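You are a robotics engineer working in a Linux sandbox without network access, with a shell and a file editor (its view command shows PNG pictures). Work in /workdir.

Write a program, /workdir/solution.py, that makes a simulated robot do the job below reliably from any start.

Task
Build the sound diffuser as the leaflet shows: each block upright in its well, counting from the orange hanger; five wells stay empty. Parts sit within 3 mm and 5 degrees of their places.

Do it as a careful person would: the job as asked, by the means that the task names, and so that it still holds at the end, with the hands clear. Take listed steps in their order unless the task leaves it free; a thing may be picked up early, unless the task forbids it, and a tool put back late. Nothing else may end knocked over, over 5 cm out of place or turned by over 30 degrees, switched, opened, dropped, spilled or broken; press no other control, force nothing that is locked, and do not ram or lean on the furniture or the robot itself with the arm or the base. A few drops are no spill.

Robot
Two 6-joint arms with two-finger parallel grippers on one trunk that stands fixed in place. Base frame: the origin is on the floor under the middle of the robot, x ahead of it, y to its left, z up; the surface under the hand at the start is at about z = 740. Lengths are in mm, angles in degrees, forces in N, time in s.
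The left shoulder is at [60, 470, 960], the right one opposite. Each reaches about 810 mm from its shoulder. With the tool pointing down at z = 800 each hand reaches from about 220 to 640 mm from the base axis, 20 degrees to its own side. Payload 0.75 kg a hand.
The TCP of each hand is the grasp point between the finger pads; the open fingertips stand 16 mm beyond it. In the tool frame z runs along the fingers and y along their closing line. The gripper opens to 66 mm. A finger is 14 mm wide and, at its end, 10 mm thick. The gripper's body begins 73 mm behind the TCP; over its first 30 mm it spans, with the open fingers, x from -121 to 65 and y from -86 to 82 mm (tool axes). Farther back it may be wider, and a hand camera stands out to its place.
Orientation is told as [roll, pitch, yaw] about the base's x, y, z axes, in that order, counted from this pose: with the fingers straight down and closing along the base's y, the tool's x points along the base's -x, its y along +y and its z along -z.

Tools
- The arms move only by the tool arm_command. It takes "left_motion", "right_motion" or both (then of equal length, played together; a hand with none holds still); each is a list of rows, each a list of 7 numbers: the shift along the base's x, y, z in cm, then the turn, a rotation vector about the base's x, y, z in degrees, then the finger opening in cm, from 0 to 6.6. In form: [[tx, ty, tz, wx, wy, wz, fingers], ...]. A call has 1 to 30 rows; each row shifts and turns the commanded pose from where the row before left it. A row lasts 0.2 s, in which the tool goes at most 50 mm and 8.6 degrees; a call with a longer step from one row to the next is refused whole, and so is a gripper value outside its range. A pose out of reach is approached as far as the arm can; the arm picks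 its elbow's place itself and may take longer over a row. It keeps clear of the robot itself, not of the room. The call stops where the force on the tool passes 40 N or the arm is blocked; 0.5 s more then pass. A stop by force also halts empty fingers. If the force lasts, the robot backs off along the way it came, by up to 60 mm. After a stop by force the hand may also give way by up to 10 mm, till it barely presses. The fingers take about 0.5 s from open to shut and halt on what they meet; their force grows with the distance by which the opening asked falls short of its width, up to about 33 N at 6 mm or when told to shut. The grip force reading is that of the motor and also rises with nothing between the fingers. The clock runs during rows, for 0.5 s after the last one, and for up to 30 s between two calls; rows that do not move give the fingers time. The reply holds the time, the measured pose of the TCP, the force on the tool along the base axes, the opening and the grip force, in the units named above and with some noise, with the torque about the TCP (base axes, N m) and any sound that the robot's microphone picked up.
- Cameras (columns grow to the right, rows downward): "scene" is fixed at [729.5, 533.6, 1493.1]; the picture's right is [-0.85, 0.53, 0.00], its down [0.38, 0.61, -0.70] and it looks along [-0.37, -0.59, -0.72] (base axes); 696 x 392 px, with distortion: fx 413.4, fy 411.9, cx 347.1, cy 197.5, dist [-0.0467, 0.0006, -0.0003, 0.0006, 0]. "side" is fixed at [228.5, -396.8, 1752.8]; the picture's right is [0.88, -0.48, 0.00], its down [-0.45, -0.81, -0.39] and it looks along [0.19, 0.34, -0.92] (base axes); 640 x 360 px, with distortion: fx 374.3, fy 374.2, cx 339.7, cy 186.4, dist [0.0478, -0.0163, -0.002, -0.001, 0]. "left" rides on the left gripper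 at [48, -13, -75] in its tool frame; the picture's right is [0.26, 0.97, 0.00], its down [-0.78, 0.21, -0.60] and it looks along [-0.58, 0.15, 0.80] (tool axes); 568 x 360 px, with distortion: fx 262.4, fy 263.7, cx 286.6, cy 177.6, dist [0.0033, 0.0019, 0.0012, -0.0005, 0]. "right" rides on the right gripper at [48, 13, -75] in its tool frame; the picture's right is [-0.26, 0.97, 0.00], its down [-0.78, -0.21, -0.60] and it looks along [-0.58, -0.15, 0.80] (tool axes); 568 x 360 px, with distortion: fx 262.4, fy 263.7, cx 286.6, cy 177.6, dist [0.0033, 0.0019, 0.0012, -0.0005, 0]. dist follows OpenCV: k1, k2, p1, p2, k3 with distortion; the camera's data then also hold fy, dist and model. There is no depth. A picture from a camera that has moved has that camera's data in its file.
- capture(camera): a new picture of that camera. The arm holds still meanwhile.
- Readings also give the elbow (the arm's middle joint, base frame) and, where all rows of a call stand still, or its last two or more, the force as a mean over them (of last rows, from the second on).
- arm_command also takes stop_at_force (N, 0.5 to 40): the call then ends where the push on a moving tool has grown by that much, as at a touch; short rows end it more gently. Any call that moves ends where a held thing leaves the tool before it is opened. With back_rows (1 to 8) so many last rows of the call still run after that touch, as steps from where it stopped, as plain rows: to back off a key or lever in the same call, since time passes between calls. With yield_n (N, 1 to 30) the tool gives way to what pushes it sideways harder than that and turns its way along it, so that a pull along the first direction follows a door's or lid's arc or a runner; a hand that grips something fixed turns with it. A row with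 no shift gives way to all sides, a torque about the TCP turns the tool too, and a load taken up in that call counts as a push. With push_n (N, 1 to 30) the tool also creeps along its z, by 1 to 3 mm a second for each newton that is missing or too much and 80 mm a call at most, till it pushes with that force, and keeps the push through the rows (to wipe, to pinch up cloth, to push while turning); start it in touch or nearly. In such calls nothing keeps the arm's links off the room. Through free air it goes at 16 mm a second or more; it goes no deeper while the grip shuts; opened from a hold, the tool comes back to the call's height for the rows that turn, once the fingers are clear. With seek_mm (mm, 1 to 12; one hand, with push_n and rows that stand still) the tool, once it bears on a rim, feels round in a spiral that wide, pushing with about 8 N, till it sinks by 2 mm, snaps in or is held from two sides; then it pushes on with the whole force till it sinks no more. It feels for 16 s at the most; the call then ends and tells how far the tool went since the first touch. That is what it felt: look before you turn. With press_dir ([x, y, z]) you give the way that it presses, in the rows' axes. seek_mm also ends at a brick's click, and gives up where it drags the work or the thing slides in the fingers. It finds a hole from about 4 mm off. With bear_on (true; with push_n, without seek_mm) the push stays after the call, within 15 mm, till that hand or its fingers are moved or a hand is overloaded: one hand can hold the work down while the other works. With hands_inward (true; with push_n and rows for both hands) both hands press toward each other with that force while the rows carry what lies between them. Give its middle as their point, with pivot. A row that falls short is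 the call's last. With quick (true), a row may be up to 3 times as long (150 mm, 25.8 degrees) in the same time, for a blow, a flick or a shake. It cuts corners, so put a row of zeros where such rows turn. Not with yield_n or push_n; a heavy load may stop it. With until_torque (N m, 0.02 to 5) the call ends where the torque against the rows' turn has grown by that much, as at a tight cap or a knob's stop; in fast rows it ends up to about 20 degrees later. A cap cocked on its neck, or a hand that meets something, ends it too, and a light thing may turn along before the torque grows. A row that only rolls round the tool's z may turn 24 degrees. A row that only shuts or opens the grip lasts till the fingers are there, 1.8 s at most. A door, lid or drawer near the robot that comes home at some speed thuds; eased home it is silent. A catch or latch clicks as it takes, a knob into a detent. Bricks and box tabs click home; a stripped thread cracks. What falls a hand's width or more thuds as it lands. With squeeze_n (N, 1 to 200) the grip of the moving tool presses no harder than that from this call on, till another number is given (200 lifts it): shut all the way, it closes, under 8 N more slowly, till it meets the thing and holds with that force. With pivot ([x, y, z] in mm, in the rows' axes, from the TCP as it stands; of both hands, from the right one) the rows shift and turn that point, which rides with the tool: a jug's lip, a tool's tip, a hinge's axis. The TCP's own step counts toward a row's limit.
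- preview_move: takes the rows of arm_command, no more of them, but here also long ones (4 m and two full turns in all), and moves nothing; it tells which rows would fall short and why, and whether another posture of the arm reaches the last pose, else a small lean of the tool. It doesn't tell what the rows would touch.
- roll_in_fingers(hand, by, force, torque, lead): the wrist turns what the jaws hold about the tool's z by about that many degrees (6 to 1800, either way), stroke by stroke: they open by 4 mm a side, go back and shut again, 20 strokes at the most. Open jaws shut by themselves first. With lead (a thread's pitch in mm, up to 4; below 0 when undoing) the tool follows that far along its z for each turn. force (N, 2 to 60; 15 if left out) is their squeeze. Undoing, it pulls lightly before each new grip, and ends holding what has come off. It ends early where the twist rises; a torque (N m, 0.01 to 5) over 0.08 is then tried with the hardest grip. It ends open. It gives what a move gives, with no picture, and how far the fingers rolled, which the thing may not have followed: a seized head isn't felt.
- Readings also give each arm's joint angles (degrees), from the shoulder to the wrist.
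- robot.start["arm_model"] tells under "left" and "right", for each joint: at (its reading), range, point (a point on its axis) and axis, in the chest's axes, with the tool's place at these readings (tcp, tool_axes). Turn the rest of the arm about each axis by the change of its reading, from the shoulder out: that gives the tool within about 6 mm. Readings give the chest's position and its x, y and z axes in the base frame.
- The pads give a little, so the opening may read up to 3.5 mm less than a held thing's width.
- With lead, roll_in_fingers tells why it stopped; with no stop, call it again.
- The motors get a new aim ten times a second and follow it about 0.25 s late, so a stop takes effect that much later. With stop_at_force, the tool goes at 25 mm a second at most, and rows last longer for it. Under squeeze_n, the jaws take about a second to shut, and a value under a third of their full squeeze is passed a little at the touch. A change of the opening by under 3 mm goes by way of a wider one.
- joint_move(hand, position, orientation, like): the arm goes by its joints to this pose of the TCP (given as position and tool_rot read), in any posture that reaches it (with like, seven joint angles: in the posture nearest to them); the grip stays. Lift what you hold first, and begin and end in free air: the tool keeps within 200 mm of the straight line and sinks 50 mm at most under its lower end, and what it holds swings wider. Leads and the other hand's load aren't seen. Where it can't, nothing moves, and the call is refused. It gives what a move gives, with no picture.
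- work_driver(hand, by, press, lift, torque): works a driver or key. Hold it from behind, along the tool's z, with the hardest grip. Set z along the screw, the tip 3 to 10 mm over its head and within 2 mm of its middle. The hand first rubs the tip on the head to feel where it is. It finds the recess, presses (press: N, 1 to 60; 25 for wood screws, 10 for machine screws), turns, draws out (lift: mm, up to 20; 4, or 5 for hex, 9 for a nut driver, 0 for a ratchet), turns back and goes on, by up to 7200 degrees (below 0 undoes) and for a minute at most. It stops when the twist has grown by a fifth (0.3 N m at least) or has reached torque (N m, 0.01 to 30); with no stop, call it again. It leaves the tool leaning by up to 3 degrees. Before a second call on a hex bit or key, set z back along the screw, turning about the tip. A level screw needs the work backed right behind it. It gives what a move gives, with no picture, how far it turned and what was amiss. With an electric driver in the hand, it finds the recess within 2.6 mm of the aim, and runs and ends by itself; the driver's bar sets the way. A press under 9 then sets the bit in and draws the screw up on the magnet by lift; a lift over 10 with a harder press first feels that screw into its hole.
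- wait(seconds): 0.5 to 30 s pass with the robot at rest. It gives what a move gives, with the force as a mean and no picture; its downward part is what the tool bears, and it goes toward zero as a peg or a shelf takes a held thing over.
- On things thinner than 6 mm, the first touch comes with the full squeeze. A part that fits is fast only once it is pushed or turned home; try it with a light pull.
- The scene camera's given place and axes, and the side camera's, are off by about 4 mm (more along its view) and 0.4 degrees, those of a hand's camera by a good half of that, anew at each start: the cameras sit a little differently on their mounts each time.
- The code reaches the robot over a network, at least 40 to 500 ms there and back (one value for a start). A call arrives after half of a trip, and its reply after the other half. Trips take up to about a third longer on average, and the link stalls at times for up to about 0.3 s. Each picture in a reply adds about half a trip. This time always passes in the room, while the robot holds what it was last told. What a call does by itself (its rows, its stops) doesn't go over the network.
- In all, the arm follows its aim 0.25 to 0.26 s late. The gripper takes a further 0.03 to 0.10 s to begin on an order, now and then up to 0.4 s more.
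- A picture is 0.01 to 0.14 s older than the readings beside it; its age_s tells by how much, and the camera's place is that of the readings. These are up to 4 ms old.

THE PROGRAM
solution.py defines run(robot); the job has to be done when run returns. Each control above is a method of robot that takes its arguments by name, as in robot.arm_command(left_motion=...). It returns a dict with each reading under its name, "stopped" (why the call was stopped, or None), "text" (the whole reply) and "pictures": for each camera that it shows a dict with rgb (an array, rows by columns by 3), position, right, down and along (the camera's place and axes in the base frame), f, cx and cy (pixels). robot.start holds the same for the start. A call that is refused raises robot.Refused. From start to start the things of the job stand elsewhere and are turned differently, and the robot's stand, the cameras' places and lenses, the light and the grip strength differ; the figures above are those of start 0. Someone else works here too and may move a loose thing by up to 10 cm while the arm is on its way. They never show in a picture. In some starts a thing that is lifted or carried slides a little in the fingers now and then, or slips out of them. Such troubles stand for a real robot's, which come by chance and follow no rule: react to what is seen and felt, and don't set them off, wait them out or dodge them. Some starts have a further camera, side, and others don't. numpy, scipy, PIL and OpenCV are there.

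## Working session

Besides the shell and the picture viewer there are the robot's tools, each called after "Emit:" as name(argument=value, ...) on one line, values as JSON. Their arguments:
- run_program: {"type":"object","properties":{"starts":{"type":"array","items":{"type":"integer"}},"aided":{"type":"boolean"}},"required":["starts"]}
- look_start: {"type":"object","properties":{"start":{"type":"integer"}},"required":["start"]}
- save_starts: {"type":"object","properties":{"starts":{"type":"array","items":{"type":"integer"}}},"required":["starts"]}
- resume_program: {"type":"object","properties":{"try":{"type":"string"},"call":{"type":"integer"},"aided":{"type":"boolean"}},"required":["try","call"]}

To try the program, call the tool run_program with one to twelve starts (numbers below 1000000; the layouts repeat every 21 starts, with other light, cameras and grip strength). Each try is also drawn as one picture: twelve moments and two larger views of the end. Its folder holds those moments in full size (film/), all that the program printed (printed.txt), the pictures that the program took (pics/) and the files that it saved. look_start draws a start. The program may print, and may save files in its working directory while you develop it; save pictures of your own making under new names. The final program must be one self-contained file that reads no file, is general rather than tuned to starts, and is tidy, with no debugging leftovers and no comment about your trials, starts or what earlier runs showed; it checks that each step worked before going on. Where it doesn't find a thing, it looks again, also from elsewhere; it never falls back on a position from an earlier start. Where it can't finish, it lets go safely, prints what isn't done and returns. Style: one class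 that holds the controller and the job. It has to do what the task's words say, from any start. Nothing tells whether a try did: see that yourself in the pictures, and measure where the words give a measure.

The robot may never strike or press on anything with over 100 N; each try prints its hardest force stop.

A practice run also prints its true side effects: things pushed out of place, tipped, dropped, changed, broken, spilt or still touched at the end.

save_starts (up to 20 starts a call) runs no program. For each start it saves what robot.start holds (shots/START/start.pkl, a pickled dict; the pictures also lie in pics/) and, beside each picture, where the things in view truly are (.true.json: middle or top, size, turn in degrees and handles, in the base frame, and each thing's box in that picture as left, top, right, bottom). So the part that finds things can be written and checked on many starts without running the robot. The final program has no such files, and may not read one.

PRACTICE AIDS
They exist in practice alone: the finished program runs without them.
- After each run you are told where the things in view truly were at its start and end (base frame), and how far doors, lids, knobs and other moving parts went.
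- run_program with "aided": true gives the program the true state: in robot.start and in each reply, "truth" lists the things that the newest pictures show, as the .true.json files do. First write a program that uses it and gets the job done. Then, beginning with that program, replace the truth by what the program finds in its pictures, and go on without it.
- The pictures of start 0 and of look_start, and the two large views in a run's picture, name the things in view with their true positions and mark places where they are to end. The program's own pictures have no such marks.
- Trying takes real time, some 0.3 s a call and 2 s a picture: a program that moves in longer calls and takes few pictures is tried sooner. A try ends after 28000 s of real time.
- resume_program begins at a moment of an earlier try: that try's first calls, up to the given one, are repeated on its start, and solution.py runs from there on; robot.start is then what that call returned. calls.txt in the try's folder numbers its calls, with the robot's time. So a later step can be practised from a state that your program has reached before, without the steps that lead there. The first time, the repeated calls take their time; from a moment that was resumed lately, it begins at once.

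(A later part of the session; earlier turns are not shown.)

Emit:
run_program(starts=[44,45,46,47,48,49,50,51,52,53,55,56])

```text
start 44: the program ran to its end; ended at 1448 s after 759 calls; force stops 0; side effects: none; picture: runs/029_start44/film.png
truly, at the start (base frame, mm): diffuser block middle [310.0, -117.0, 780.0], turned -120.0 degrees; diffuser block middle [432.0, -409.0, 767.0], turned 74.0 degrees; diffuser block middle [359.0, -452.0, 792.0], turned -4.0 degrees; diffuser block middle [427.0, 46.0, 755.0], turned 98.0 degrees; diffuser block middle [570.0, 127.0, 755.0], turned -55.0 degrees; diffuser block middle [655.0, -248.0, 792.0], turned -151.0 degrees; diffuser block middle [373.0, 139.0, 780.0], turned 167.0 degrees; diffuser block middle [306.0, -30.0, 767.0], turned 93.0 degrees; diffuser block middle [459.0, -341.0, 792.0], turned -120.0 degrees; diffuser block middle [551.0, -368.0, 767.0], turned -94.0 degrees; diffuser block middle [586.0, 198.0, 755.0], turned -108.0 degrees; diffuser block middle [549.0, 50.0, 780.0], turned 87.0 degrees; diffuser block middle [350.0, 42.0, 780.0], turned -163.0 degrees; diffuser block middle [449.0, 129.0, 755.0], turned -73.0 degrees; diffuser block middle [605.0, -312.0, 767.0], turned -94.0 degrees; diffuser block middle [342.0, -303.0, 792.0], turned -175.0 degrees
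truly, at the end (base frame, mm): diffuser block middle [421.0, -85.0, 798.0], turned 177.0 degrees; diffuser block middle [500.0, -214.0, 785.0], turned -2.0 degrees; diffuser block middle [416.0, -211.0, 810.0], turned -2.0 degrees; diffuser block middle [506.0, -46.0, 773.0], turned 88.0 degrees; diffuser block middle [379.0, -83.0, 773.0], turned -92.0 degrees; diffuser block middle [377.0, -125.0, 810.0], turned -92.0 degrees; diffuser block middle [504.0, -130.0, 798.0], turned 88.0 degrees; diffuser block middle [463.0, -86.0, 785.0], turned 88.0 degrees; diffuser block middle [465.0, -43.0, 810.0], turned 178.0 degrees; diffuser block middle [417.0, -169.0, 785.0], turned -93.0 degrees; diffuser block middle [420.0, -126.0, 773.0], turned -92.0 degrees; diffuser block middle [459.0, -212.0, 798.0], turned -92.0 degrees; diffuser block middle [549.0, -47.0, 798.0], turned 178.0 degrees; diffuser block middle [543.0, -215.0, 773.0], turned 178.0 degrees; diffuser block middle [546.0, -131.0, 785.0], turned -92.0 degrees; diffuser block middle [544.0, -174.0, 810.0], turned 178.0 degrees
The diffuser is complete.

start 45: the program ran to its end; ended at 3049 s after 1345 calls; force stops 0; side effects: none; picture: runs/029_start45/film.png
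truly, at the start (base frame, mm): diffuser block middle [629.0, 250.0, 780.0], turned 130.0 degrees; diffuser block middle [553.0, -206.0, 767.0], turned -85.0 degrees; diffuser block middle [385.0, -294.0, 792.0], turned -9.0 degrees; diffuser block middle [469.0, 168.0, 755.0], turned -147.0 degrees; diffuser block middle [315.0, -29.0, 755.0], turned -158.0 degrees; diffuser block middle [482.0, -289.0, 792.0], turned -156.0 degrees; diffuser block middle [301.0, 75.0, 780.0], turned -13.0 degrees; diffuser block middle [435.0, -219.0, 767.0], turned 17.0 degrees; diffuser block middle [315.0, -109.0, 792.0], turned -82.0 degrees; diffuser block middle [684.0, -80.0, 767.0], turned -1.0 degrees; diffuser block middle [366.0, 154.0, 755.0], turned 153.0 degrees; diffuser block middle [495.0, 250.0, 780.0], turned -135.0 degrees; diffuser block middle [595.0, 122.0, 780.0], turned -10.0 degrees; diffuser block middle [352.0, 309.0, 755.0], turned 178.0 degrees; diffuser block middle [618.0, -314.0, 767.0], turned -48.0 degrees; diffuser block middle [489.0, -387.0, 792.0], turned -55.0 degrees
truly, at the end (base frame, mm): diffuser block middle [549.0, 53.0, 798.0], turned 180.0 degrees; diffuser block middle [464.0, 12.0, 785.0], turned 1.0 degrees; diffuser block middle [422.0, -115.0, 810.0], turned 0.0 degrees; diffuser block middle [506.0, 53.0, 773.0], turned 180.0 degrees; diffuser block middle [549.0, -115.0, 773.0], turned 0.0 degrees; diffuser block middle [465.0, 54.0, 810.0], turned 90.0 degrees; diffuser block middle [506.0, -31.0, 798.0], turned -90.0 degrees; diffuser block middle [422.0, -72.0, 785.0], turned -90.0 degrees; diffuser block middle [77.0, -161.0, 65.0], turned 120.0 degrees; diffuser block middle [380.0, 54.0, 785.0], turned 90.0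 degrees; diffuser block middle [422.0, -31.0, 773.0], turned 180.0 degrees; diffuser block middle [463.0, -115.0, 798.0], turned 89.0 degrees; diffuser block middle [422.0, 12.0, 798.0], turned 0.0 degrees; diffuser block middle [464.0, -72.0, 773.0], turned -90.0 degrees; diffuser block middle [548.0, -31.0, 785.0], turned 0.0 degrees; diffuser block middle [548.0, -73.0, 810.0], turned -90.0 degrees
Trouble: a red block is not where it should be.
Trouble: the right arm fell short: stopped in row 10 (right hand): the held thing left the tool; the commanded pose is now the measured one.
No arm can move the black block at [ 900. -347.].
Not done: these wells (row, column) are not filled: {'yellow': [], 'red': [], 'blue': [], 'black': [(4, 2)]}

start 46: the program ran to its end; ended at 1682 s after 854 calls; force stops 0; side effects: none; picture: runs/029_start46/film.png
truly, at the start (base frame, mm): diffuser block middle [522.0, 297.0, 780.0], turned -53.0 degrees; diffuser block middle [311.0, -56.0, 767.0], turned 61.0 degrees; diffuser block middle [460.0, -152.0, 792.0], turned -27.0 degrees; diffuser block middle [347.0, 314.0, 755.0], turned -124.0 degrees; diffuser block middle [421.0, 217.0, 755.0], turned -45.0 degrees; diffuser block middle [331.0, -173.0, 792.0], turned 24.0 degrees; diffuser block middle [435.0, 301.0, 780.0], turned 14.0 degrees; diffuser block middle [562.0, -243.0, 767.0], turned 112.0 degrees; diffuser block middle [328.0, -245.0, 792.0], turned 72.0 degrees; diffuser block middle [658.0, -144.0, 767.0], turned -77.0 degrees; diffuser block middle [317.0, 134.0, 755.0], turned 79.0 degrees; diffuser block middle [349.0, 205.0, 780.0], turned -103.0 degrees; diffuser block middle [661.0, 115.0, 780.0], turned -83.0 degrees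; diffuser block middle [643.0, 271.0, 755.0], turned -125.0 degrees; diffuser block middle [411.0, -224.0, 767.0], turned 73.0 degrees; diffuser block middle [553.0, -128.0, 792.0], turned -7.0 degrees
truly, at the end (base frame, mm): diffuser block middle [548.0, 102.0, 798.0], turned 0.0 degrees; diffuser block middle [548.0, 19.0, 785.0], turned 180.0 degrees; diffuser block middle [548.0, -24.0, 810.0], turned -90.0 degrees; diffuser block middle [548.0, -66.0, 773.0], turned -90.0 degrees; diffuser block middle [422.0, 18.0, 773.0], turned 0.0 degrees; diffuser block middle [506.0, 60.0, 810.0], turned 0.0 degrees; diffuser block middle [506.0, 19.0, 798.0], turned 0.0 degrees; diffuser block middle [422.0, -23.0, 785.0], turned 179.0 degrees; diffuser block middle [464.0, 103.0, 810.0], turned -90.0 degrees; diffuser block middle [506.0, -66.0, 785.0], turned -90.0 degrees; diffuser block middle [380.0, 61.0, 773.0], turned 0.0 degrees; diffuser block middle [422.0, 61.0, 798.0], turned 0.0 degrees; diffuser block middle [379.0, -24.0, 798.0], turned 0.0 degrees; diffuser block middle [506.0, 102.0, 773.0], turned -90.0 degrees; diffuser block middle [464.0, 60.0, 785.0], turned 0.0 degrees; diffuser block middle [422.0, -65.0, 810.0], turned 0.0 degrees
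The diffuser is complete.

start 47: the program ran to its end; ended at 2229 s after 965 calls; force stops 0; side effects: none; picture: runs/029_start47/film.png
truly, at the start (base frame, mm): diffuser block middle [426.0, 144.0, 780.0], turned -135.0 degrees; diffuser block middle [530.0, -292.0, 767.0], turned 104.0 degrees; diffuser block middle [417.0, -408.0, 792.0], turned 136.0 degrees; diffuser block middle [322.0, -66.0, 755.0], turned -10.0 degrees; diffuser block middle [624.0, 189.0, 755.0], turned 31.0 degrees; diffuser block middle [719.0, -331.0, 792.0], turned 90.0 degrees; diffuser block middle [353.0, 203.0, 780.0], turned 141.0 degrees; diffuser block middle [690.0, -454.0, 767.0], turned -146.0 degrees; diffuser block middle [589.0, -381.0, 792.0], turned 65.0 degrees; diffuser block middle [402.0, -312.0, 767.0], turned 0.0 degrees; diffuser block middle [458.0, 30.0, 755.0], turned 43.0 degrees; diffuser block middle [546.0, 71.0, 780.0], turned 27.0 degrees; diffuser block middle [315.0, 115.0, 780.0], turned 102.0 degrees; diffuser block middle [355.0, 35.0, 755.0], turned -144.0 degrees; diffuser block middle [343.0, -392.0, 767.0], turned -43.0 degrees; diffuser block middle [796.0, -350.0, 792.0], turned -81.0 degrees
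truly, at the end (base frame, mm): diffuser block middle [381.0, -172.0, 798.0], turned 1.0 degrees; diffuser block middle [465.0, -88.0, 785.0], turned 90.0 degrees; diffuser block middle [507.0, -88.0, 810.0], turned 180.0 degrees; diffuser block middle [549.0, -214.0, 773.0], turned 90.0 degrees; diffuser block middle [465.0, -172.0, 773.0], turned 90.0 degrees; diffuser block middle [549.0, -172.0, 810.0], turned 180.0 degrees; diffuser block middle [464.0, -214.0, 798.0], turned 90.0 degrees; diffuser block middle [380.0, -45.0, 785.0], turned -90.0 degrees; diffuser block middle [423.0, -215.0, 810.0], turned 90.0 degrees; diffuser block middle [423.0, -172.0, 785.0], turned 0.0 degrees; diffuser block middle [380.0, -87.0, 773.0], turned 90.0 degrees; diffuser block middle [549.0, -46.0, 798.0], turned 0.0 degrees; diffuser block middle [507.0, -130.0, 798.0], turned -90.0 degrees; diffuser block middle [507.0, -46.0, 773.0], turned 90.0 degrees; diffuser block middle [550.0, -130.0, 785.0], turned 0.0 degrees; diffuser block middle [381.0, -130.0, 810.0], turned -90.0 degrees
Trouble: the left arm fell short: stopped in row 10 (left hand): the held thing left the tool; the commanded pose is now the measured one.
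Trouble: the left arm fell short: stopped in row 9 (left hand): the held thing left the tool; the commanded pose is now the measured one.
The diffuser is complete.

start 48: the program ran to its end; ended at 2140 s after 1048 calls; force stops 0; side effects: none; picture: runs/029_start48/film.png
truly, at the start (base frame, mm): diffuser block middle [310.0, 73.0, 780.0], turned -25.0 degrees; diffuser block middle [706.0, -363.0, 767.0], turned -94.0 degrees; diffuser block middle [303.0, -61.0, 792.0], turned -1.0 degrees; diffuser block middle [312.0, 185.0, 755.0], turned -32.0 degrees; diffuser block middle [468.0, 305.0, 755.0], turned -92.0 degrees; diffuser block middle [489.0, -356.0, 792.0], turned -34.0 degrees; diffuser block middle [380.0, 173.0, 780.0], turned -59.0 degrees; diffuser block middle [340.0, -194.0, 767.0], turned -70.0 degrees; diffuser block middle [349.0, -368.0, 792.0], turned -98.0 degrees; diffuser block middle [647.0, -24.0, 767.0], turned -105.0 degrees; diffuser block middle [337.0, 266.0, 755.0], turned -164.0 degrees; diffuser block middle [463.0, 182.0, 780.0], turned -135.0 degrees; diffuser block middle [662.0, 195.0, 780.0], turned 84.0 degrees; diffuser block middle [665.0, -87.0, 755.0], turned 167.0 degrees; diffuser block middle [405.0, -255.0, 767.0], turned 16.0 degrees; diffuser block middle [341.0, -278.0, 792.0], turned -70.0 degrees
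truly, at the end (base frame, mm): diffuser block middle [506.0, -31.0, 798.0], turned -1.0 degrees; diffuser block middle [548.0, -31.0, 785.0], turned -91.0 degrees; diffuser block middle [506.0, 12.0, 810.0], turned -91.0 degrees; diffuser block middle [421.0, -29.0, 773.0], turned -91.0 degrees; diffuser block middle [547.0, -116.0, 773.0], turned 179.0 degrees; diffuser block middle [465.0, 55.0, 810.0], turned -1.0 degrees; diffuser block middle [463.0, -114.0, 798.0], turned 180.0 degrees; diffuser block middle [505.0, -115.0, 785.0], turned 179.0 degrees; diffuser block middle [379.0, -28.0, 810.0], turned -1.0 degrees; diffuser block middle [464.0, 13.0, 785.0], turned -91.0 degrees; diffuser block middle [506.0, 54.0, 773.0], turned -91.0 degrees; diffuser block middle [379.0, -71.0, 798.0], turned 179.0 degrees; diffuser block middle [549.0, 54.0, 798.0], turned 89.0 degrees; diffuser block middle [380.0, 14.0, 773.0], turned 179.0 degrees; diffuser block middle [381.0, 56.0, 785.0], turned 89.0 degrees; diffuser block middle [421.0, -113.0, 810.0], turned 179.0 degrees
Trouble: the fingers did not close on the red block.
Trouble: the right arm fell short: stopped in row 10 (right hand): the held thing left the tool; the commanded pose is now the measured one.
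The diffuser is complete.

start 49: the program ran to its end; ended at 1369 s after 708 calls; force stops 0; side effects: none; picture: runs/029_start49/film.png
truly, at the start (base frame, mm): diffuser block middle [311.0, 53.0, 780.0], turned -163.0 degrees; diffuser block middle [489.0, -244.0, 767.0], turned 25.0 degrees; diffuser block middle [344.0, -408.0, 792.0], turned 73.0 degrees; diffuser block middle [316.0, -93.0, 755.0], turned 98.0 degrees; diffuser block middle [612.0, 71.0, 755.0], turned 157.0 degrees; diffuser block middle [408.0, -259.0, 792.0], turned 2.0 degrees; diffuser block middle [403.0, 122.0, 780.0], turned -8.0 degrees; diffuser block middle [322.0, -215.0, 767.0], turned -179.0 degrees; diffuser block middle [609.0, -308.0, 792.0], turned -82.0 degrees; diffuser block middle [545.0, -463.0, 767.0], turned 14.0 degrees; diffuser block middle [302.0, 159.0, 755.0], turned 113.0 degrees; diffuser block middle [375.0, 192.0, 780.0], turned -59.0 degrees; diffuser block middle [712.0, 214.0, 780.0], turned -178.0 degrees; diffuser block middle [478.0, 157.0, 755.0], turned -12.0 degrees; diffuser block middle [528.0, -355.0, 767.0], turned 50.0 degrees; diffuser block middle [737.0, -390.0, 792.0], turned -98.0 degrees
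truly, at the end (base frame, mm): diffuser block middle [505.0, -84.0, 798.0], turned 89.0 degrees; diffuser block middle [463.0, -40.0, 785.0], turned -1.0 degrees; diffuser block middle [419.0, -166.0, 810.0], turned 89.0 degrees; diffuser block middle [545.0, -168.0, 773.0], turned 89.0 degrees; diffuser block middle [420.0, -83.0, 773.0], turned 89.0 degrees; diffuser block middle [505.0, -42.0, 810.0], turned 89.0 degrees; diffuser block middle [461.0, -167.0, 798.0], turned -91.0 degrees; diffuser block middle [419.0, -124.0, 785.0], turned -91.0 degrees; diffuser block middle [545.0, -126.0, 810.0], turned -91.0 degrees; diffuser block middle [379.0, 3.0, 785.0], turned 89.0 degrees; diffuser block middle [379.0, -40.0, 773.0], turned -1.0 degrees; diffuser block middle [377.0, -124.0, 798.0], turned 179.0 degrees; diffuser block middle [548.0, 0.0, 798.0], turned 179.0 degrees; diffuser block middle [506.0, 0.0, 773.0], turned -1.0 degrees; diffuser block middle [502.0, -168.0, 785.0], turned 89.0 degrees; diffuser block middle [464.0, 2.0, 810.0], turned -91.0 degrees
The diffuser is complete.

start 50: the program ran to its end; ended at 1615 s after 767 calls; force stops 0; side effects: none; picture: runs/029_start50/film.png
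truly, at the start (base frame, mm): diffuser block middle [399.0, 249.0, 780.0], turned -177.0 degrees; diffuser block middle [420.0, -250.0, 767.0], turned 28.0 degrees; diffuser block middle [335.0, -312.0, 792.0], turned 35.0 degrees; diffuser block middle [310.0, 62.0, 755.0], turned -180.0 degrees; diffuser block middle [487.0, 218.0, 755.0], turned -60.0 degrees; diffuser block middle [320.0, -1.0, 792.0], turned 160.0 degrees; diffuser block middle [430.0, 318.0, 780.0], turned 39.0 degrees; diffuser block middle [629.0, -151.0, 767.0], turned 165.0 degrees; diffuser block middle [314.0, -110.0, 792.0], turned -16.0 degrees; diffuser block middle [569.0, -236.0, 767.0], turned 175.0 degrees; diffuser block middle [530.0, -130.0, 755.0], turned -139.0 degrees; diffuser block middle [575.0, 219.0, 780.0], turned 104.0 degrees; diffuser block middle [357.0, 182.0, 780.0], turned 69.0 degrees; diffuser block middle [657.0, 298.0, 755.0], turned 12.0 degrees; diffuser block middle [674.0, 96.0, 767.0], turned 66.0 degrees; diffuser block middle [389.0, -159.0, 792.0], turned -128.0 degrees
truly, at the end (base frame, mm): diffuser block middle [424.0, 61.0, 798.0], turned -91.0 degrees; diffuser block middle [382.0, 104.0, 785.0], turned -91.0 degrees; diffuser block middle [466.0, 102.0, 810.0], turned -1.0 degrees; diffuser block middle [381.0, 61.0, 773.0], turned 179.0 degrees; diffuser block middle [423.0, 19.0, 773.0], turned -91.0 degrees; diffuser block middle [422.0, -65.0, 810.0], turned -1.0 degrees; diffuser block middle [550.0, 101.0, 798.0], turned 89.0 degrees; diffuser block middle [466.0, 60.0, 785.0], turned 179.0 degrees; diffuser block middle [507.0, 59.0, 810.0], turned -1.0 degrees; diffuser block middle [422.0, -23.0, 785.0], turned -91.0 degrees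; diffuser block middle [547.0, -68.0, 773.0], turned 179.0 degrees; diffuser block middle [507.0, 17.0, 798.0], turned 89.0 degrees; diffuser block middle [380.0, -23.0, 798.0], turned -1.0 degrees; diffuser block middle [464.0, -24.0, 773.0], turned -91.0 degrees; diffuser block middle [549.0, 17.0, 785.0], turned 89.0 degrees; diffuser block middle [381.0, 20.0, 810.0], turned -91.0 degrees
The diffuser is complete.

start 51: the program ran to its end; ended at 1546 s after 825 calls; force stops 0; side effects: none; picture: runs/029_start51/film.png
truly, at the start (base frame, mm): diffuser block middle [316.0, -18.0, 780.0], turned -163.0 degrees; diffuser block middle [322.0, -233.0, 767.0], turned 2.0 degrees; diffuser block middle [358.0, -292.0, 792.0], turned 10.0 degrees; diffuser block middle [339.0, 88.0, 755.0], turned 41.0 degrees; diffuser block middle [333.0, 158.0, 755.0], turned 19.0 degrees; diffuser block middle [555.0, -364.0, 792.0], turned 169.0 degrees; diffuser block middle [365.0, 247.0, 780.0], turned 124.0 degrees; diffuser block middle [405.0, -232.0, 767.0], turned 7.0 degrees; diffuser block middle [668.0, -204.0, 792.0], turned 173.0 degrees; diffuser block middle [529.0, -268.0, 767.0], turned -126.0 degrees; diffuser block middle [583.0, 230.0, 755.0], turned -128.0 degrees; diffuser block middle [436.0, 253.0, 780.0], turned -49.0 degrees; diffuser block middle [584.0, 163.0, 780.0], turned 89.0 degrees; diffuser block middle [316.0, -90.0, 755.0], turned -64.0 degrees; diffuser block middle [592.0, -422.0, 767.0], turned 90.0 degrees; diffuser block middle [520.0, -449.0, 792.0], turned 46.0 degrees
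truly, at the end (base frame, mm): diffuser block middle [507.0, -80.0, 798.0], turned 89.0 degrees; diffuser block middle [549.0, -79.0, 785.0], turned -1.0 degrees; diffuser block middle [421.0, -164.0, 810.0], turned -91.0 degrees; diffuser block middle [548.0, -164.0, 773.0], turned -1.0 degrees; diffuser block middle [507.0, 4.0, 773.0], turned -90.0 degrees; diffuser block middle [506.0, -38.0, 810.0], turned -91.0 degrees; diffuser block middle [464.0, -164.0, 798.0], turned 89.0 degrees; diffuser block middle [465.0, -37.0, 785.0], turned 180.0 degrees; diffuser block middle [465.0, 6.0, 810.0], turned 179.0 degrees; diffuser block middle [421.0, -121.0, 785.0], turned -1.0 degrees; diffuser block middle [464.0, -121.0, 773.0], turned -1.0 degrees; diffuser block middle [380.0, -120.0, 798.0], turned 179.0 degrees; diffuser block middle [422.0, -36.0, 798.0], turned -1.0 degrees; diffuser block middle [380.0, -36.0, 773.0], turned -91.0 degrees; diffuser block middle [506.0, -163.0, 785.0], turned -1.0 degrees; diffuser block middle [548.0, -122.0, 810.0], turned -1.0 degrees
The diffuser is complete.

start 52: the program ran to its end; ended at 1578 s after 732 calls; force stops 0; side effects: none; picture: runs/029_start52/film.png
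truly, at the start (base frame, mm): diffuser block middle [323.0, 213.0, 780.0], turned 157.0 degrees; diffuser block middle [396.0, -248.0, 767.0], turned -138.0 degrees; diffuser block middle [496.0, -337.0, 792.0], turned -69.0 degrees; diffuser block middle [334.0, 112.0, 755.0], turned 87.0 degrees; diffuser block middle [392.0, 115.0, 755.0], turned -100.0 degrees; diffuser block middle [627.0, -399.0, 792.0], turned 61.0 degrees; diffuser block middle [317.0, -55.0, 780.0], turned 13.0 degrees; diffuser block middle [345.0, -316.0, 767.0], turned 139.0 degrees; diffuser block middle [398.0, -394.0, 792.0], turned 20.0 degrees; diffuser block middle [594.0, -252.0, 767.0], turned -51.0 degrees; diffuser block middle [557.0, 140.0, 755.0], turned -36.0 degrees; diffuser block middle [457.0, 155.0, 780.0], turned -2.0 degrees; diffuser block middle [710.0, 204.0, 780.0], turned 180.0 degrees; diffuser block middle [664.0, -169.0, 755.0], turned 1.0 degrees; diffuser block middle [534.0, -420.0, 767.0], turned 93.0 degrees; diffuser block middle [515.0, -260.0, 792.0], turned 170.0 degrees
truly, at the end (base frame, mm): diffuser block middle [463.0, -164.0, 798.0], turned 90.0 degrees; diffuser block middle [421.0, -123.0, 785.0], turned 180.0 degrees; diffuser block middle [548.0, -121.0, 810.0], turned -90.0 degrees; diffuser block middle [504.0, 5.0, 773.0], turned 0.0 degrees; diffuser block middle [548.0, -163.0, 773.0], turned -90.0 degrees; diffuser block middle [505.0, -38.0, 810.0], turned 90.0 degrees; diffuser block middle [505.0, -80.0, 798.0], turned 0.0 degrees; diffuser block middle [463.0, -37.0, 785.0], turned -89.0 degrees; diffuser block middle [422.0, -164.0, 810.0], turned 0.0 degrees; diffuser block middle [378.0, 4.0, 785.0], turned 0.0 degrees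; diffuser block middle [421.0, -81.0, 773.0], turned 0.0 degrees; diffuser block middle [421.0, -38.0, 798.0], turned 0.0 degrees; diffuser block middle [547.0, 5.0, 798.0], turned -179.0 degrees; diffuser block middle [463.0, -122.0, 773.0], turned 1.0 degrees; diffuser block middle [548.0, -79.0, 785.0], turned 0.0 degrees; diffuser block middle [463.0, 5.0, 810.0], turned -180.0 degrees
The diffuser is complete.

start 53: the program ran to its end; ended at 1422 s after 753 calls; force stops 0; side effects: none; picture: runs/029_start53/film.png
truly, at the start (base frame, mm): diffuser block middle [335.0, 155.0, 780.0], turned -103.0 degrees; diffuser block middle [632.0, -237.0, 767.0], turned -116.0 degrees; diffuser block middle [579.0, -404.0, 792.0], turned -44.0 degrees; diffuser block middle [308.0, 14.0, 755.0], turned -74.0 degrees; diffuser block middle [550.0, 175.0, 755.0], turned 172.0 degrees; diffuser block middle [485.0, -368.0, 792.0], turned 12.0 degrees; diffuser block middle [485.0, 174.0, 780.0], turned 156.0 degrees; diffuser block middle [350.0, -209.0, 767.0], turned -132.0 degrees; diffuser block middle [416.0, -271.0, 792.0], turned -168.0 degrees; diffuser block middle [423.0, -188.0, 767.0], turned 175.0 degrees; diffuser block middle [412.0, 139.0, 755.0], turned -16.0 degrees; diffuser block middle [536.0, 255.0, 780.0], turned -107.0 degrees; diffuser block middle [672.0, 120.0, 780.0], turned 9.0 degrees; diffuser block middle [651.0, 38.0, 755.0], turned 152.0 degrees; diffuser block middle [558.0, -226.0, 767.0], turned -3.0 degrees; diffuser block middle [657.0, -60.0, 792.0], turned 81.0 degrees
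truly, at the end (base frame, mm): diffuser block middle [506.0, -31.0, 798.0], turned 179.0 degrees; diffuser block middle [548.0, -32.0, 785.0], turned -91.0 degrees; diffuser block middle [547.0, -73.0, 810.0], turned -1.0 degrees; diffuser block middle [547.0, -116.0, 773.0], turned -91.0 degrees; diffuser block middle [380.0, 13.0, 773.0], turned 89.0 degrees; diffuser block middle [465.0, 54.0, 810.0], turned -91.0 degrees; diffuser block middle [463.0, -114.0, 798.0], turned 89.0 degrees; diffuser block middle [505.0, -115.0, 785.0], turned 179.0 degrees; diffuser block middle [421.0, -114.0, 810.0], turned 89.0 degrees; diffuser block middle [465.0, 12.0, 785.0], turned -90.0 degrees; diffuser block middle [422.0, -30.0, 773.0], turned -91.0 degrees; diffuser block middle [422.0, 12.0, 798.0], turned -91.0 degrees; diffuser block middle [379.0, -72.0, 798.0], turned 0.0 degrees; diffuser block middle [507.0, 53.0, 773.0], turned 90.0 degrees; diffuser block middle [421.0, -71.0, 785.0], turned 89.0 degrees; diffuser block middle [380.0, -29.0, 810.0], turned -1.0 degrees
The diffuser is complete.

start 55: the program ran to its end; ended at 1415 s after 746 calls; force stops 0; side effects: none; picture: runs/029_start55/film.png
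truly, at the start (base frame, mm): diffuser block middle [303.0, 145.0, 780.0], turned -120.0 degrees; diffuser block middle [307.0, 68.0, 767.0], turned 65.0 degrees; diffuser block middle [354.0, -65.0, 792.0], turned 40.0 degrees; diffuser block middle [409.0, 411.0, 755.0], turned -132.0 degrees; diffuser block middle [498.0, 274.0, 755.0], turned 89.0 degrees; diffuser block middle [551.0, -213.0, 792.0], turned 72.0 degrees; diffuser block middle [535.0, 408.0, 780.0], turned 77.0 degrees; diffuser block middle [495.0, -114.0, 767.0], turned -81.0 degrees; diffuser block middle [476.0, -211.0, 792.0], turned -112.0 degrees; diffuser block middle [652.0, -68.0, 767.0], turned 137.0 degrees; diffuser block middle [556.0, 316.0, 755.0], turned 13.0 degrees; diffuser block middle [385.0, 324.0, 780.0], turned -151.0 degrees; diffuser block middle [706.0, 226.0, 780.0], turned -172.0 degrees; diffuser block middle [608.0, 413.0, 755.0], turned 28.0 degrees; diffuser block middle [566.0, -72.0, 767.0], turned 18.0 degrees; diffuser block middle [356.0, -131.0, 792.0], turned 96.0 degrees
truly, at the end (base frame, mm): diffuser block middle [380.0, 77.0, 798.0], turned -90.0 degrees; diffuser block middle [507.0, 35.0, 785.0], turned 180.0 degrees; diffuser block middle [549.0, 77.0, 810.0], turned 90.0 degrees; diffuser block middle [423.0, 120.0, 773.0], turned -90.0 degrees; diffuser block middle [464.0, 77.0, 773.0], turned 180.0 degrees; diffuser block middle [465.0, 203.0, 810.0], turned 180.0 degrees; diffuser block middle [465.0, 35.0, 798.0], turned 90.0 degrees; diffuser block middle [549.0, 119.0, 785.0], turned -89.0 degrees; diffuser block middle [423.0, 34.0, 810.0], turned -90.0 degrees; diffuser block middle [380.0, 203.0, 785.0], turned 180.0 degrees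; diffuser block middle [549.0, 35.0, 773.0], turned 0.0 degrees; diffuser block middle [422.0, 161.0, 798.0], turned -90.0 degrees; diffuser block middle [548.0, 204.0, 798.0], turned 180.0 degrees; diffuser block middle [380.0, 161.0, 773.0], turned 0.0 degrees; diffuser block middle [422.0, 77.0, 785.0], turned 90.0 degrees; diffuser block middle [380.0, 119.0, 810.0], turned 90.0 degrees
The diffuser is complete.

start 56: the program ran to its end; ended at 1497 s after 766 calls; force stops 0; side effects: none; picture: runs/029_start56/film.png
truly, at the start (base frame, mm): diffuser block middle [402.0, 178.0, 780.0], turned 21.0 degrees; diffuser block middle [324.0, -298.0, 767.0], turned 148.0 degrees; diffuser block middle [419.0, -177.0, 792.0], turned -36.0 degrees; diffuser block middle [306.0, 158.0, 755.0], turned -157.0 degrees; diffuser block middle [394.0, 298.0, 755.0], turned -69.0 degrees; diffuser block middle [341.0, -191.0, 792.0], turned 129.0 degrees; diffuser block middle [575.0, 198.0, 780.0], turned -104.0 degrees; diffuser block middle [515.0, -341.0, 767.0], turned 149.0 degrees; diffuser block middle [409.0, -260.0, 792.0], turned -105.0 degrees; diffuser block middle [319.0, 72.0, 767.0], turned 11.0 degrees; diffuser block middle [532.0, 318.0, 755.0], turned -82.0 degrees; diffuser block middle [470.0, 192.0, 780.0], turned 43.0 degrees; diffuser block middle [685.0, 226.0, 780.0], turned -78.0 degrees; diffuser block middle [620.0, 281.0, 755.0], turned -151.0 degrees; diffuser block middle [650.0, -126.0, 767.0], turned 173.0 degrees; diffuser block middle [310.0, -35.0, 792.0], turned 108.0 degrees
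truly, at the end (base frame, mm): diffuser block middle [381.0, -22.0, 798.0], turned 90.0 degrees; diffuser block middle [466.0, 61.0, 785.0], turned -90.0 degrees; diffuser block middle [466.0, 104.0, 810.0], turned -90.0 degrees; diffuser block middle [508.0, 103.0, 773.0], turned 90.0 degrees; diffuser block middle [424.0, 19.0, 773.0], turned -90.0 degrees; diffuser block middle [382.0, 19.0, 810.0], turned 180.0 degrees; diffuser block middle [509.0, 19.0, 798.0], turned -90.0 degrees; diffuser block middle [508.0, -65.0, 785.0], turned 90.0 degrees; diffuser block middle [424.0, -64.0, 810.0], turned 180.0 degrees; diffuser block middle [551.0, 20.0, 785.0], turned -179.0 degrees; diffuser block middle [466.0, -23.0, 773.0], turned -90.0 degrees; diffuser block middle [424.0, 62.0, 798.0], turned 0.0 degrees; diffuser block middle [466.0, -65.0, 798.0], turned 180.0 degrees; diffuser block middle [382.0, 62.0, 773.0], turned 180.0 degrees; diffuser block middle [424.0, -22.0, 785.0], turned 0.0 degrees; diffuser block middle [509.0, 61.0, 810.0], turned 90.0 degrees
The diffuser is complete.
```

View /workdir/runs/029_start45/film.png

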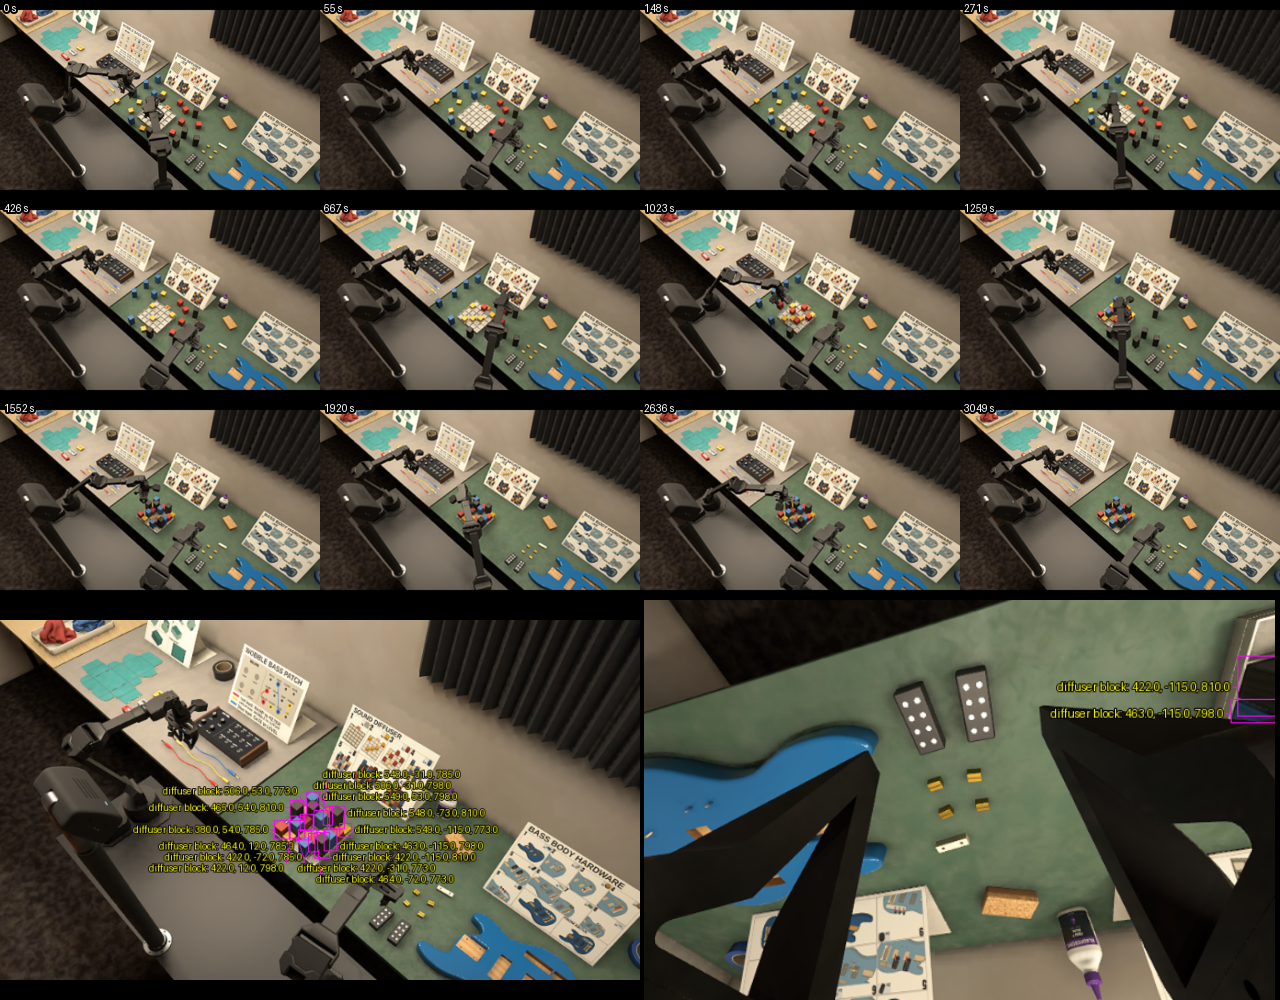

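```bash
cd /workdir/runs; ls 029_start48 029_start48/pics | head -20; sed -n 1,5p 029_start48/calls.txt | cut -c1-250; grep -n "left the tool" 029_start4[578]/calls.txt | cut -c1-250; cat 029_start48/printed.txt
```

```text
029_start48:
calls.txt
film
film.png
pics
printed.txt
solution.py

029_start48/pics:
000_left.json
000_left.png
000_right.json
000_right.png
000_scene.json
000_scene.png
000_side.json
000_side.png
003_scene.json
003_scene.png
004_side.json
1 1.8 s joint_move
2 3.3 s joint_move
3 3.4 s capture
4 3.6 s capture
5 9.2 s arm_command
Trouble: the fingers did not close on the red block.
Trouble: the right arm fell short: stopped in row 10 (right hand): the held thing left the tool; the commanded pose is now the measured one.
The diffuser is complete.
```

```bash
cd /workdir/runs; grep -n joint_move 029_start48/calls.txt | cut -d: -f2 | awk '{printf "%s(%s) ",$1,$2}'; echo; ls 029_start48/pics | grep png | sed 's/.png//' | tr '\n' ' ' | cut -c1-3000
```

```text
1(1.8) 2(3.3) 30(56.5) 56(109.4) 58(111.5) 78(149.2) 96(213.5) 158(339.8) 187(396.7) 252(527.4) 384(804.0) 397(829.8) 424(886.0) 443(944.6) 595(1225.3) 699(1412.1) 725(1458.2) 750(1508.8) 762(1531.6) 775(1557.8) 802(1620.9) 836(1713.3) 903(1865.4) 931(1918.4) 1032(2104.8) 1044(2136.3) 1046(2138.3) 1048(2140.4) 
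000_left 000_right 000_scene 000_side 003_scene 004_side 007_left 009_left 012_left 014_left 017_left 019_left 022_left 024_left 027_left 029_left 032_left 034_left 040_right 042_right 045_right 047_right 050_right 052_right 055_right 057_right 060_right 062_right 065_right 067_right 073_scene 074_side 077_left 079_left 082_left 084_left 086_left 089_left 091_left 093_left 098_right 1000_right 1003_right 1005_right 1007_right 1011_right 101_right 1022_right 1025_right 1027_right 1030_right 1033_right 1035_right 1037_right 103_right 1042_right 1054_right 1056_right 1058_right 105_right 1061_right 1064_right 1066_right 1068_right 1072_right 1083_right 1086_right 1088_right 108_right 1090_right 1092_right 1094_right 1098_left 1100_left 1102_left 1104_left 110_right 112_right 115_right 120_left 122_left 126_left 129_left 135_left 145_left 150_left 152_left 156_left 159_left 161_left 166_left 169_left 171_left 175_left 178_left 180_left 185_left 190_right 192_right 199_right 202_right 206_right 216_right 222_left 224_left 227_left 231_left 235_left 247_left 250_left 253_left 256_left 259_left 262_left 266_left 270_left 272_left 276_left 279_left 281_left 286_left 292_right 294_right 299_right 302_right 305_right 317_right 327_right 331_right 333_right 336_right 339_right 341_right 345_right 349_right 351_right 355_right 359_right 361_right 365_right 370_right 372_right 377_right 380_right 382_right 389_right 393_right 395_right 398_right 402_right 406_right 417_right 420_right 422_right 432_left 434_left 436_left 438_left 440_left 445_right 447_right 450_right 452_right 455_right 457_right 459_right 461_right 463_right 465_right 467_right 469_right 475_left 477_left 479_left 481_left 483_left 485_left 487_left 489_left 494_right 496_right 500_right 503_right 505_right 511_right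 515_right 517_right 521_right 524_right 528_right 536_right 539_right 541_right 544_right 547_right 551_right 560_right 563_right 565_right 568_right 572_right 575_right 587_right 590_right 592_right 596_right 600_right 604_right 618_right 621_right 623_right 626_right 629_right 634_right 645_right 651_left 653_left 657_left 660_left 663_left 672_left 676_left 678_left 681_left 685_left 690_left 699_left 708_left 711_left 713_left 716_left 719_left 722_left 732_left 735_left 737_left 740_left 743_left 745_left 747_left 752_left 757_right 759_right 762_right 765_right 768_right 770_right 779_right 784_left 786_left 789_left 792_left 795_left 804_left 809_right 811_right 815_right 822_left 824_left 826_left 828_left 830_left 835_right 837_right 839_right 841_right 844_right 846_right 849_right 851_right 853_right 855_right 857_right 859_right 863_left 865_left 867_left 869_left 871_left 873_left 875_left 877_left 879_left 882_left 884_left 886_left 888_left 890_left 892_left 894_left 899_right 901_right 903_right 905_right 907_right 909_right 911_right 913_right 916_right 918_right 921_right 924_right 926_right 928_right 933_right 936_right 938_right 941_right 945_right 948_right
```

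```bash
cd /workdir/runs; python - <<'E'
from PIL import Image, ImageDraw
ns=[370,372,377,380,382,389,393,395,398,402,406,417]
W=Image.new('RGB',(4*426,3*270))
for i,n in enumerate(ns):
    im=Image.open(f'029_start48/pics/{n:03d}_right.png').convert('RGB').resize((426,270)); ImageDraw.Draw(im).text((4,4),str(n),fill='white'); W.paste(im,(i%4*426,i//4*270))
W.save('/workdir/dev/z.png')
E
sed -n 355,390p 029_start48/calls.txt | tr '\n' ';'
```

```text
355 742.0 s arm_command;356 748.6 s arm_command;357 749.8 s arm_command;358 749.9 s capture;359 755.3 s arm_command;360 757.7 s arm_command;361 757.8 s capture;362 759.4 s arm_command;363 762.2 s arm_command;364 763.4 s arm_command;365 764.4 s arm_command;366 765.6 s arm_command;367 766.6 s arm_command;368 768.9 s arm_command;369 770.9 s arm_command;370 772.7 s arm_command;371 774.7 s arm_command;372 774.8 s capture;373 781.3 s arm_command;374 784.3 s arm_command;375 784.4 s capture;376 786.7 s arm_command;377 786.9 s capture;378 789.5 s arm_command;379 791.1 s arm_command;380 792.7 s arm_command;381 794.3 s arm_command;382 797.9 s arm_command;383 803.2 s arm_command;384 804.0 s joint_move;385 808.2 s arm_command;386 808.3 s capture;387 811.9 s arm_command;388 812.0 s capture;389 815.9 s arm_command;390 816.0 s capture;
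```

View /workdir/dev/z.png

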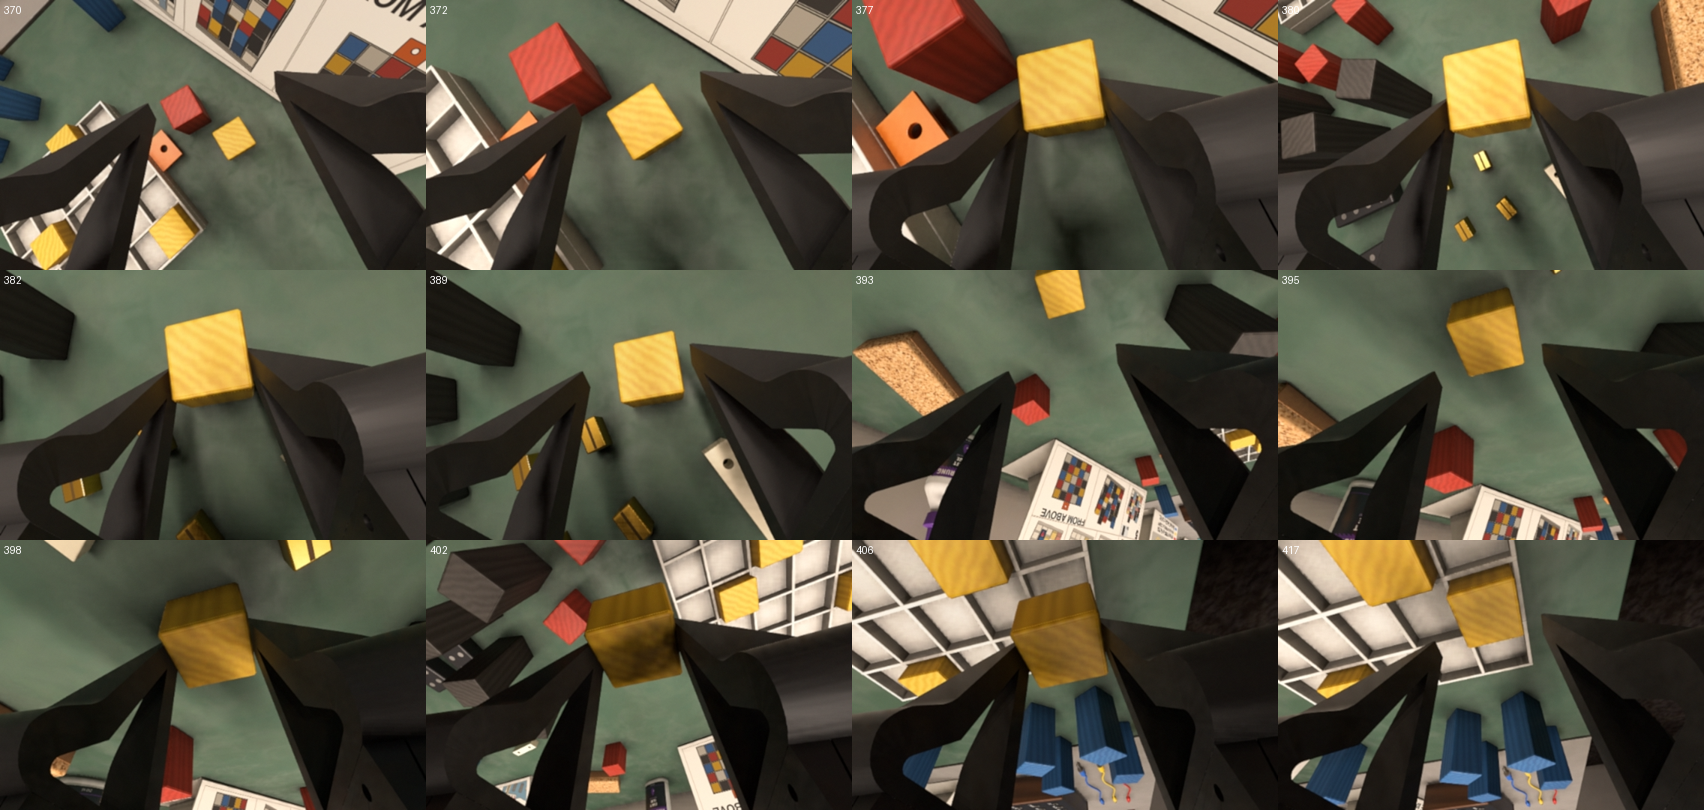

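```bash
cd /workdir/runs; python - <<'E'
from PIL import Image, ImageDraw
ns=[420,422,494,496,500,503]
W=Image.new('RGB',(3*568,2*360))
for i,n in enumerate(ns):
    im=Image.open(f'029_start48/pics/{n:03d}_right.png').convert('RGB'); ImageDraw.Draw(im).text((4,4),str(n),fill='white'); W.paste(im,(i%3*568,i//3*360))
W.save('/workdir/dev/z.png')
E
```

```text
(no output)
```

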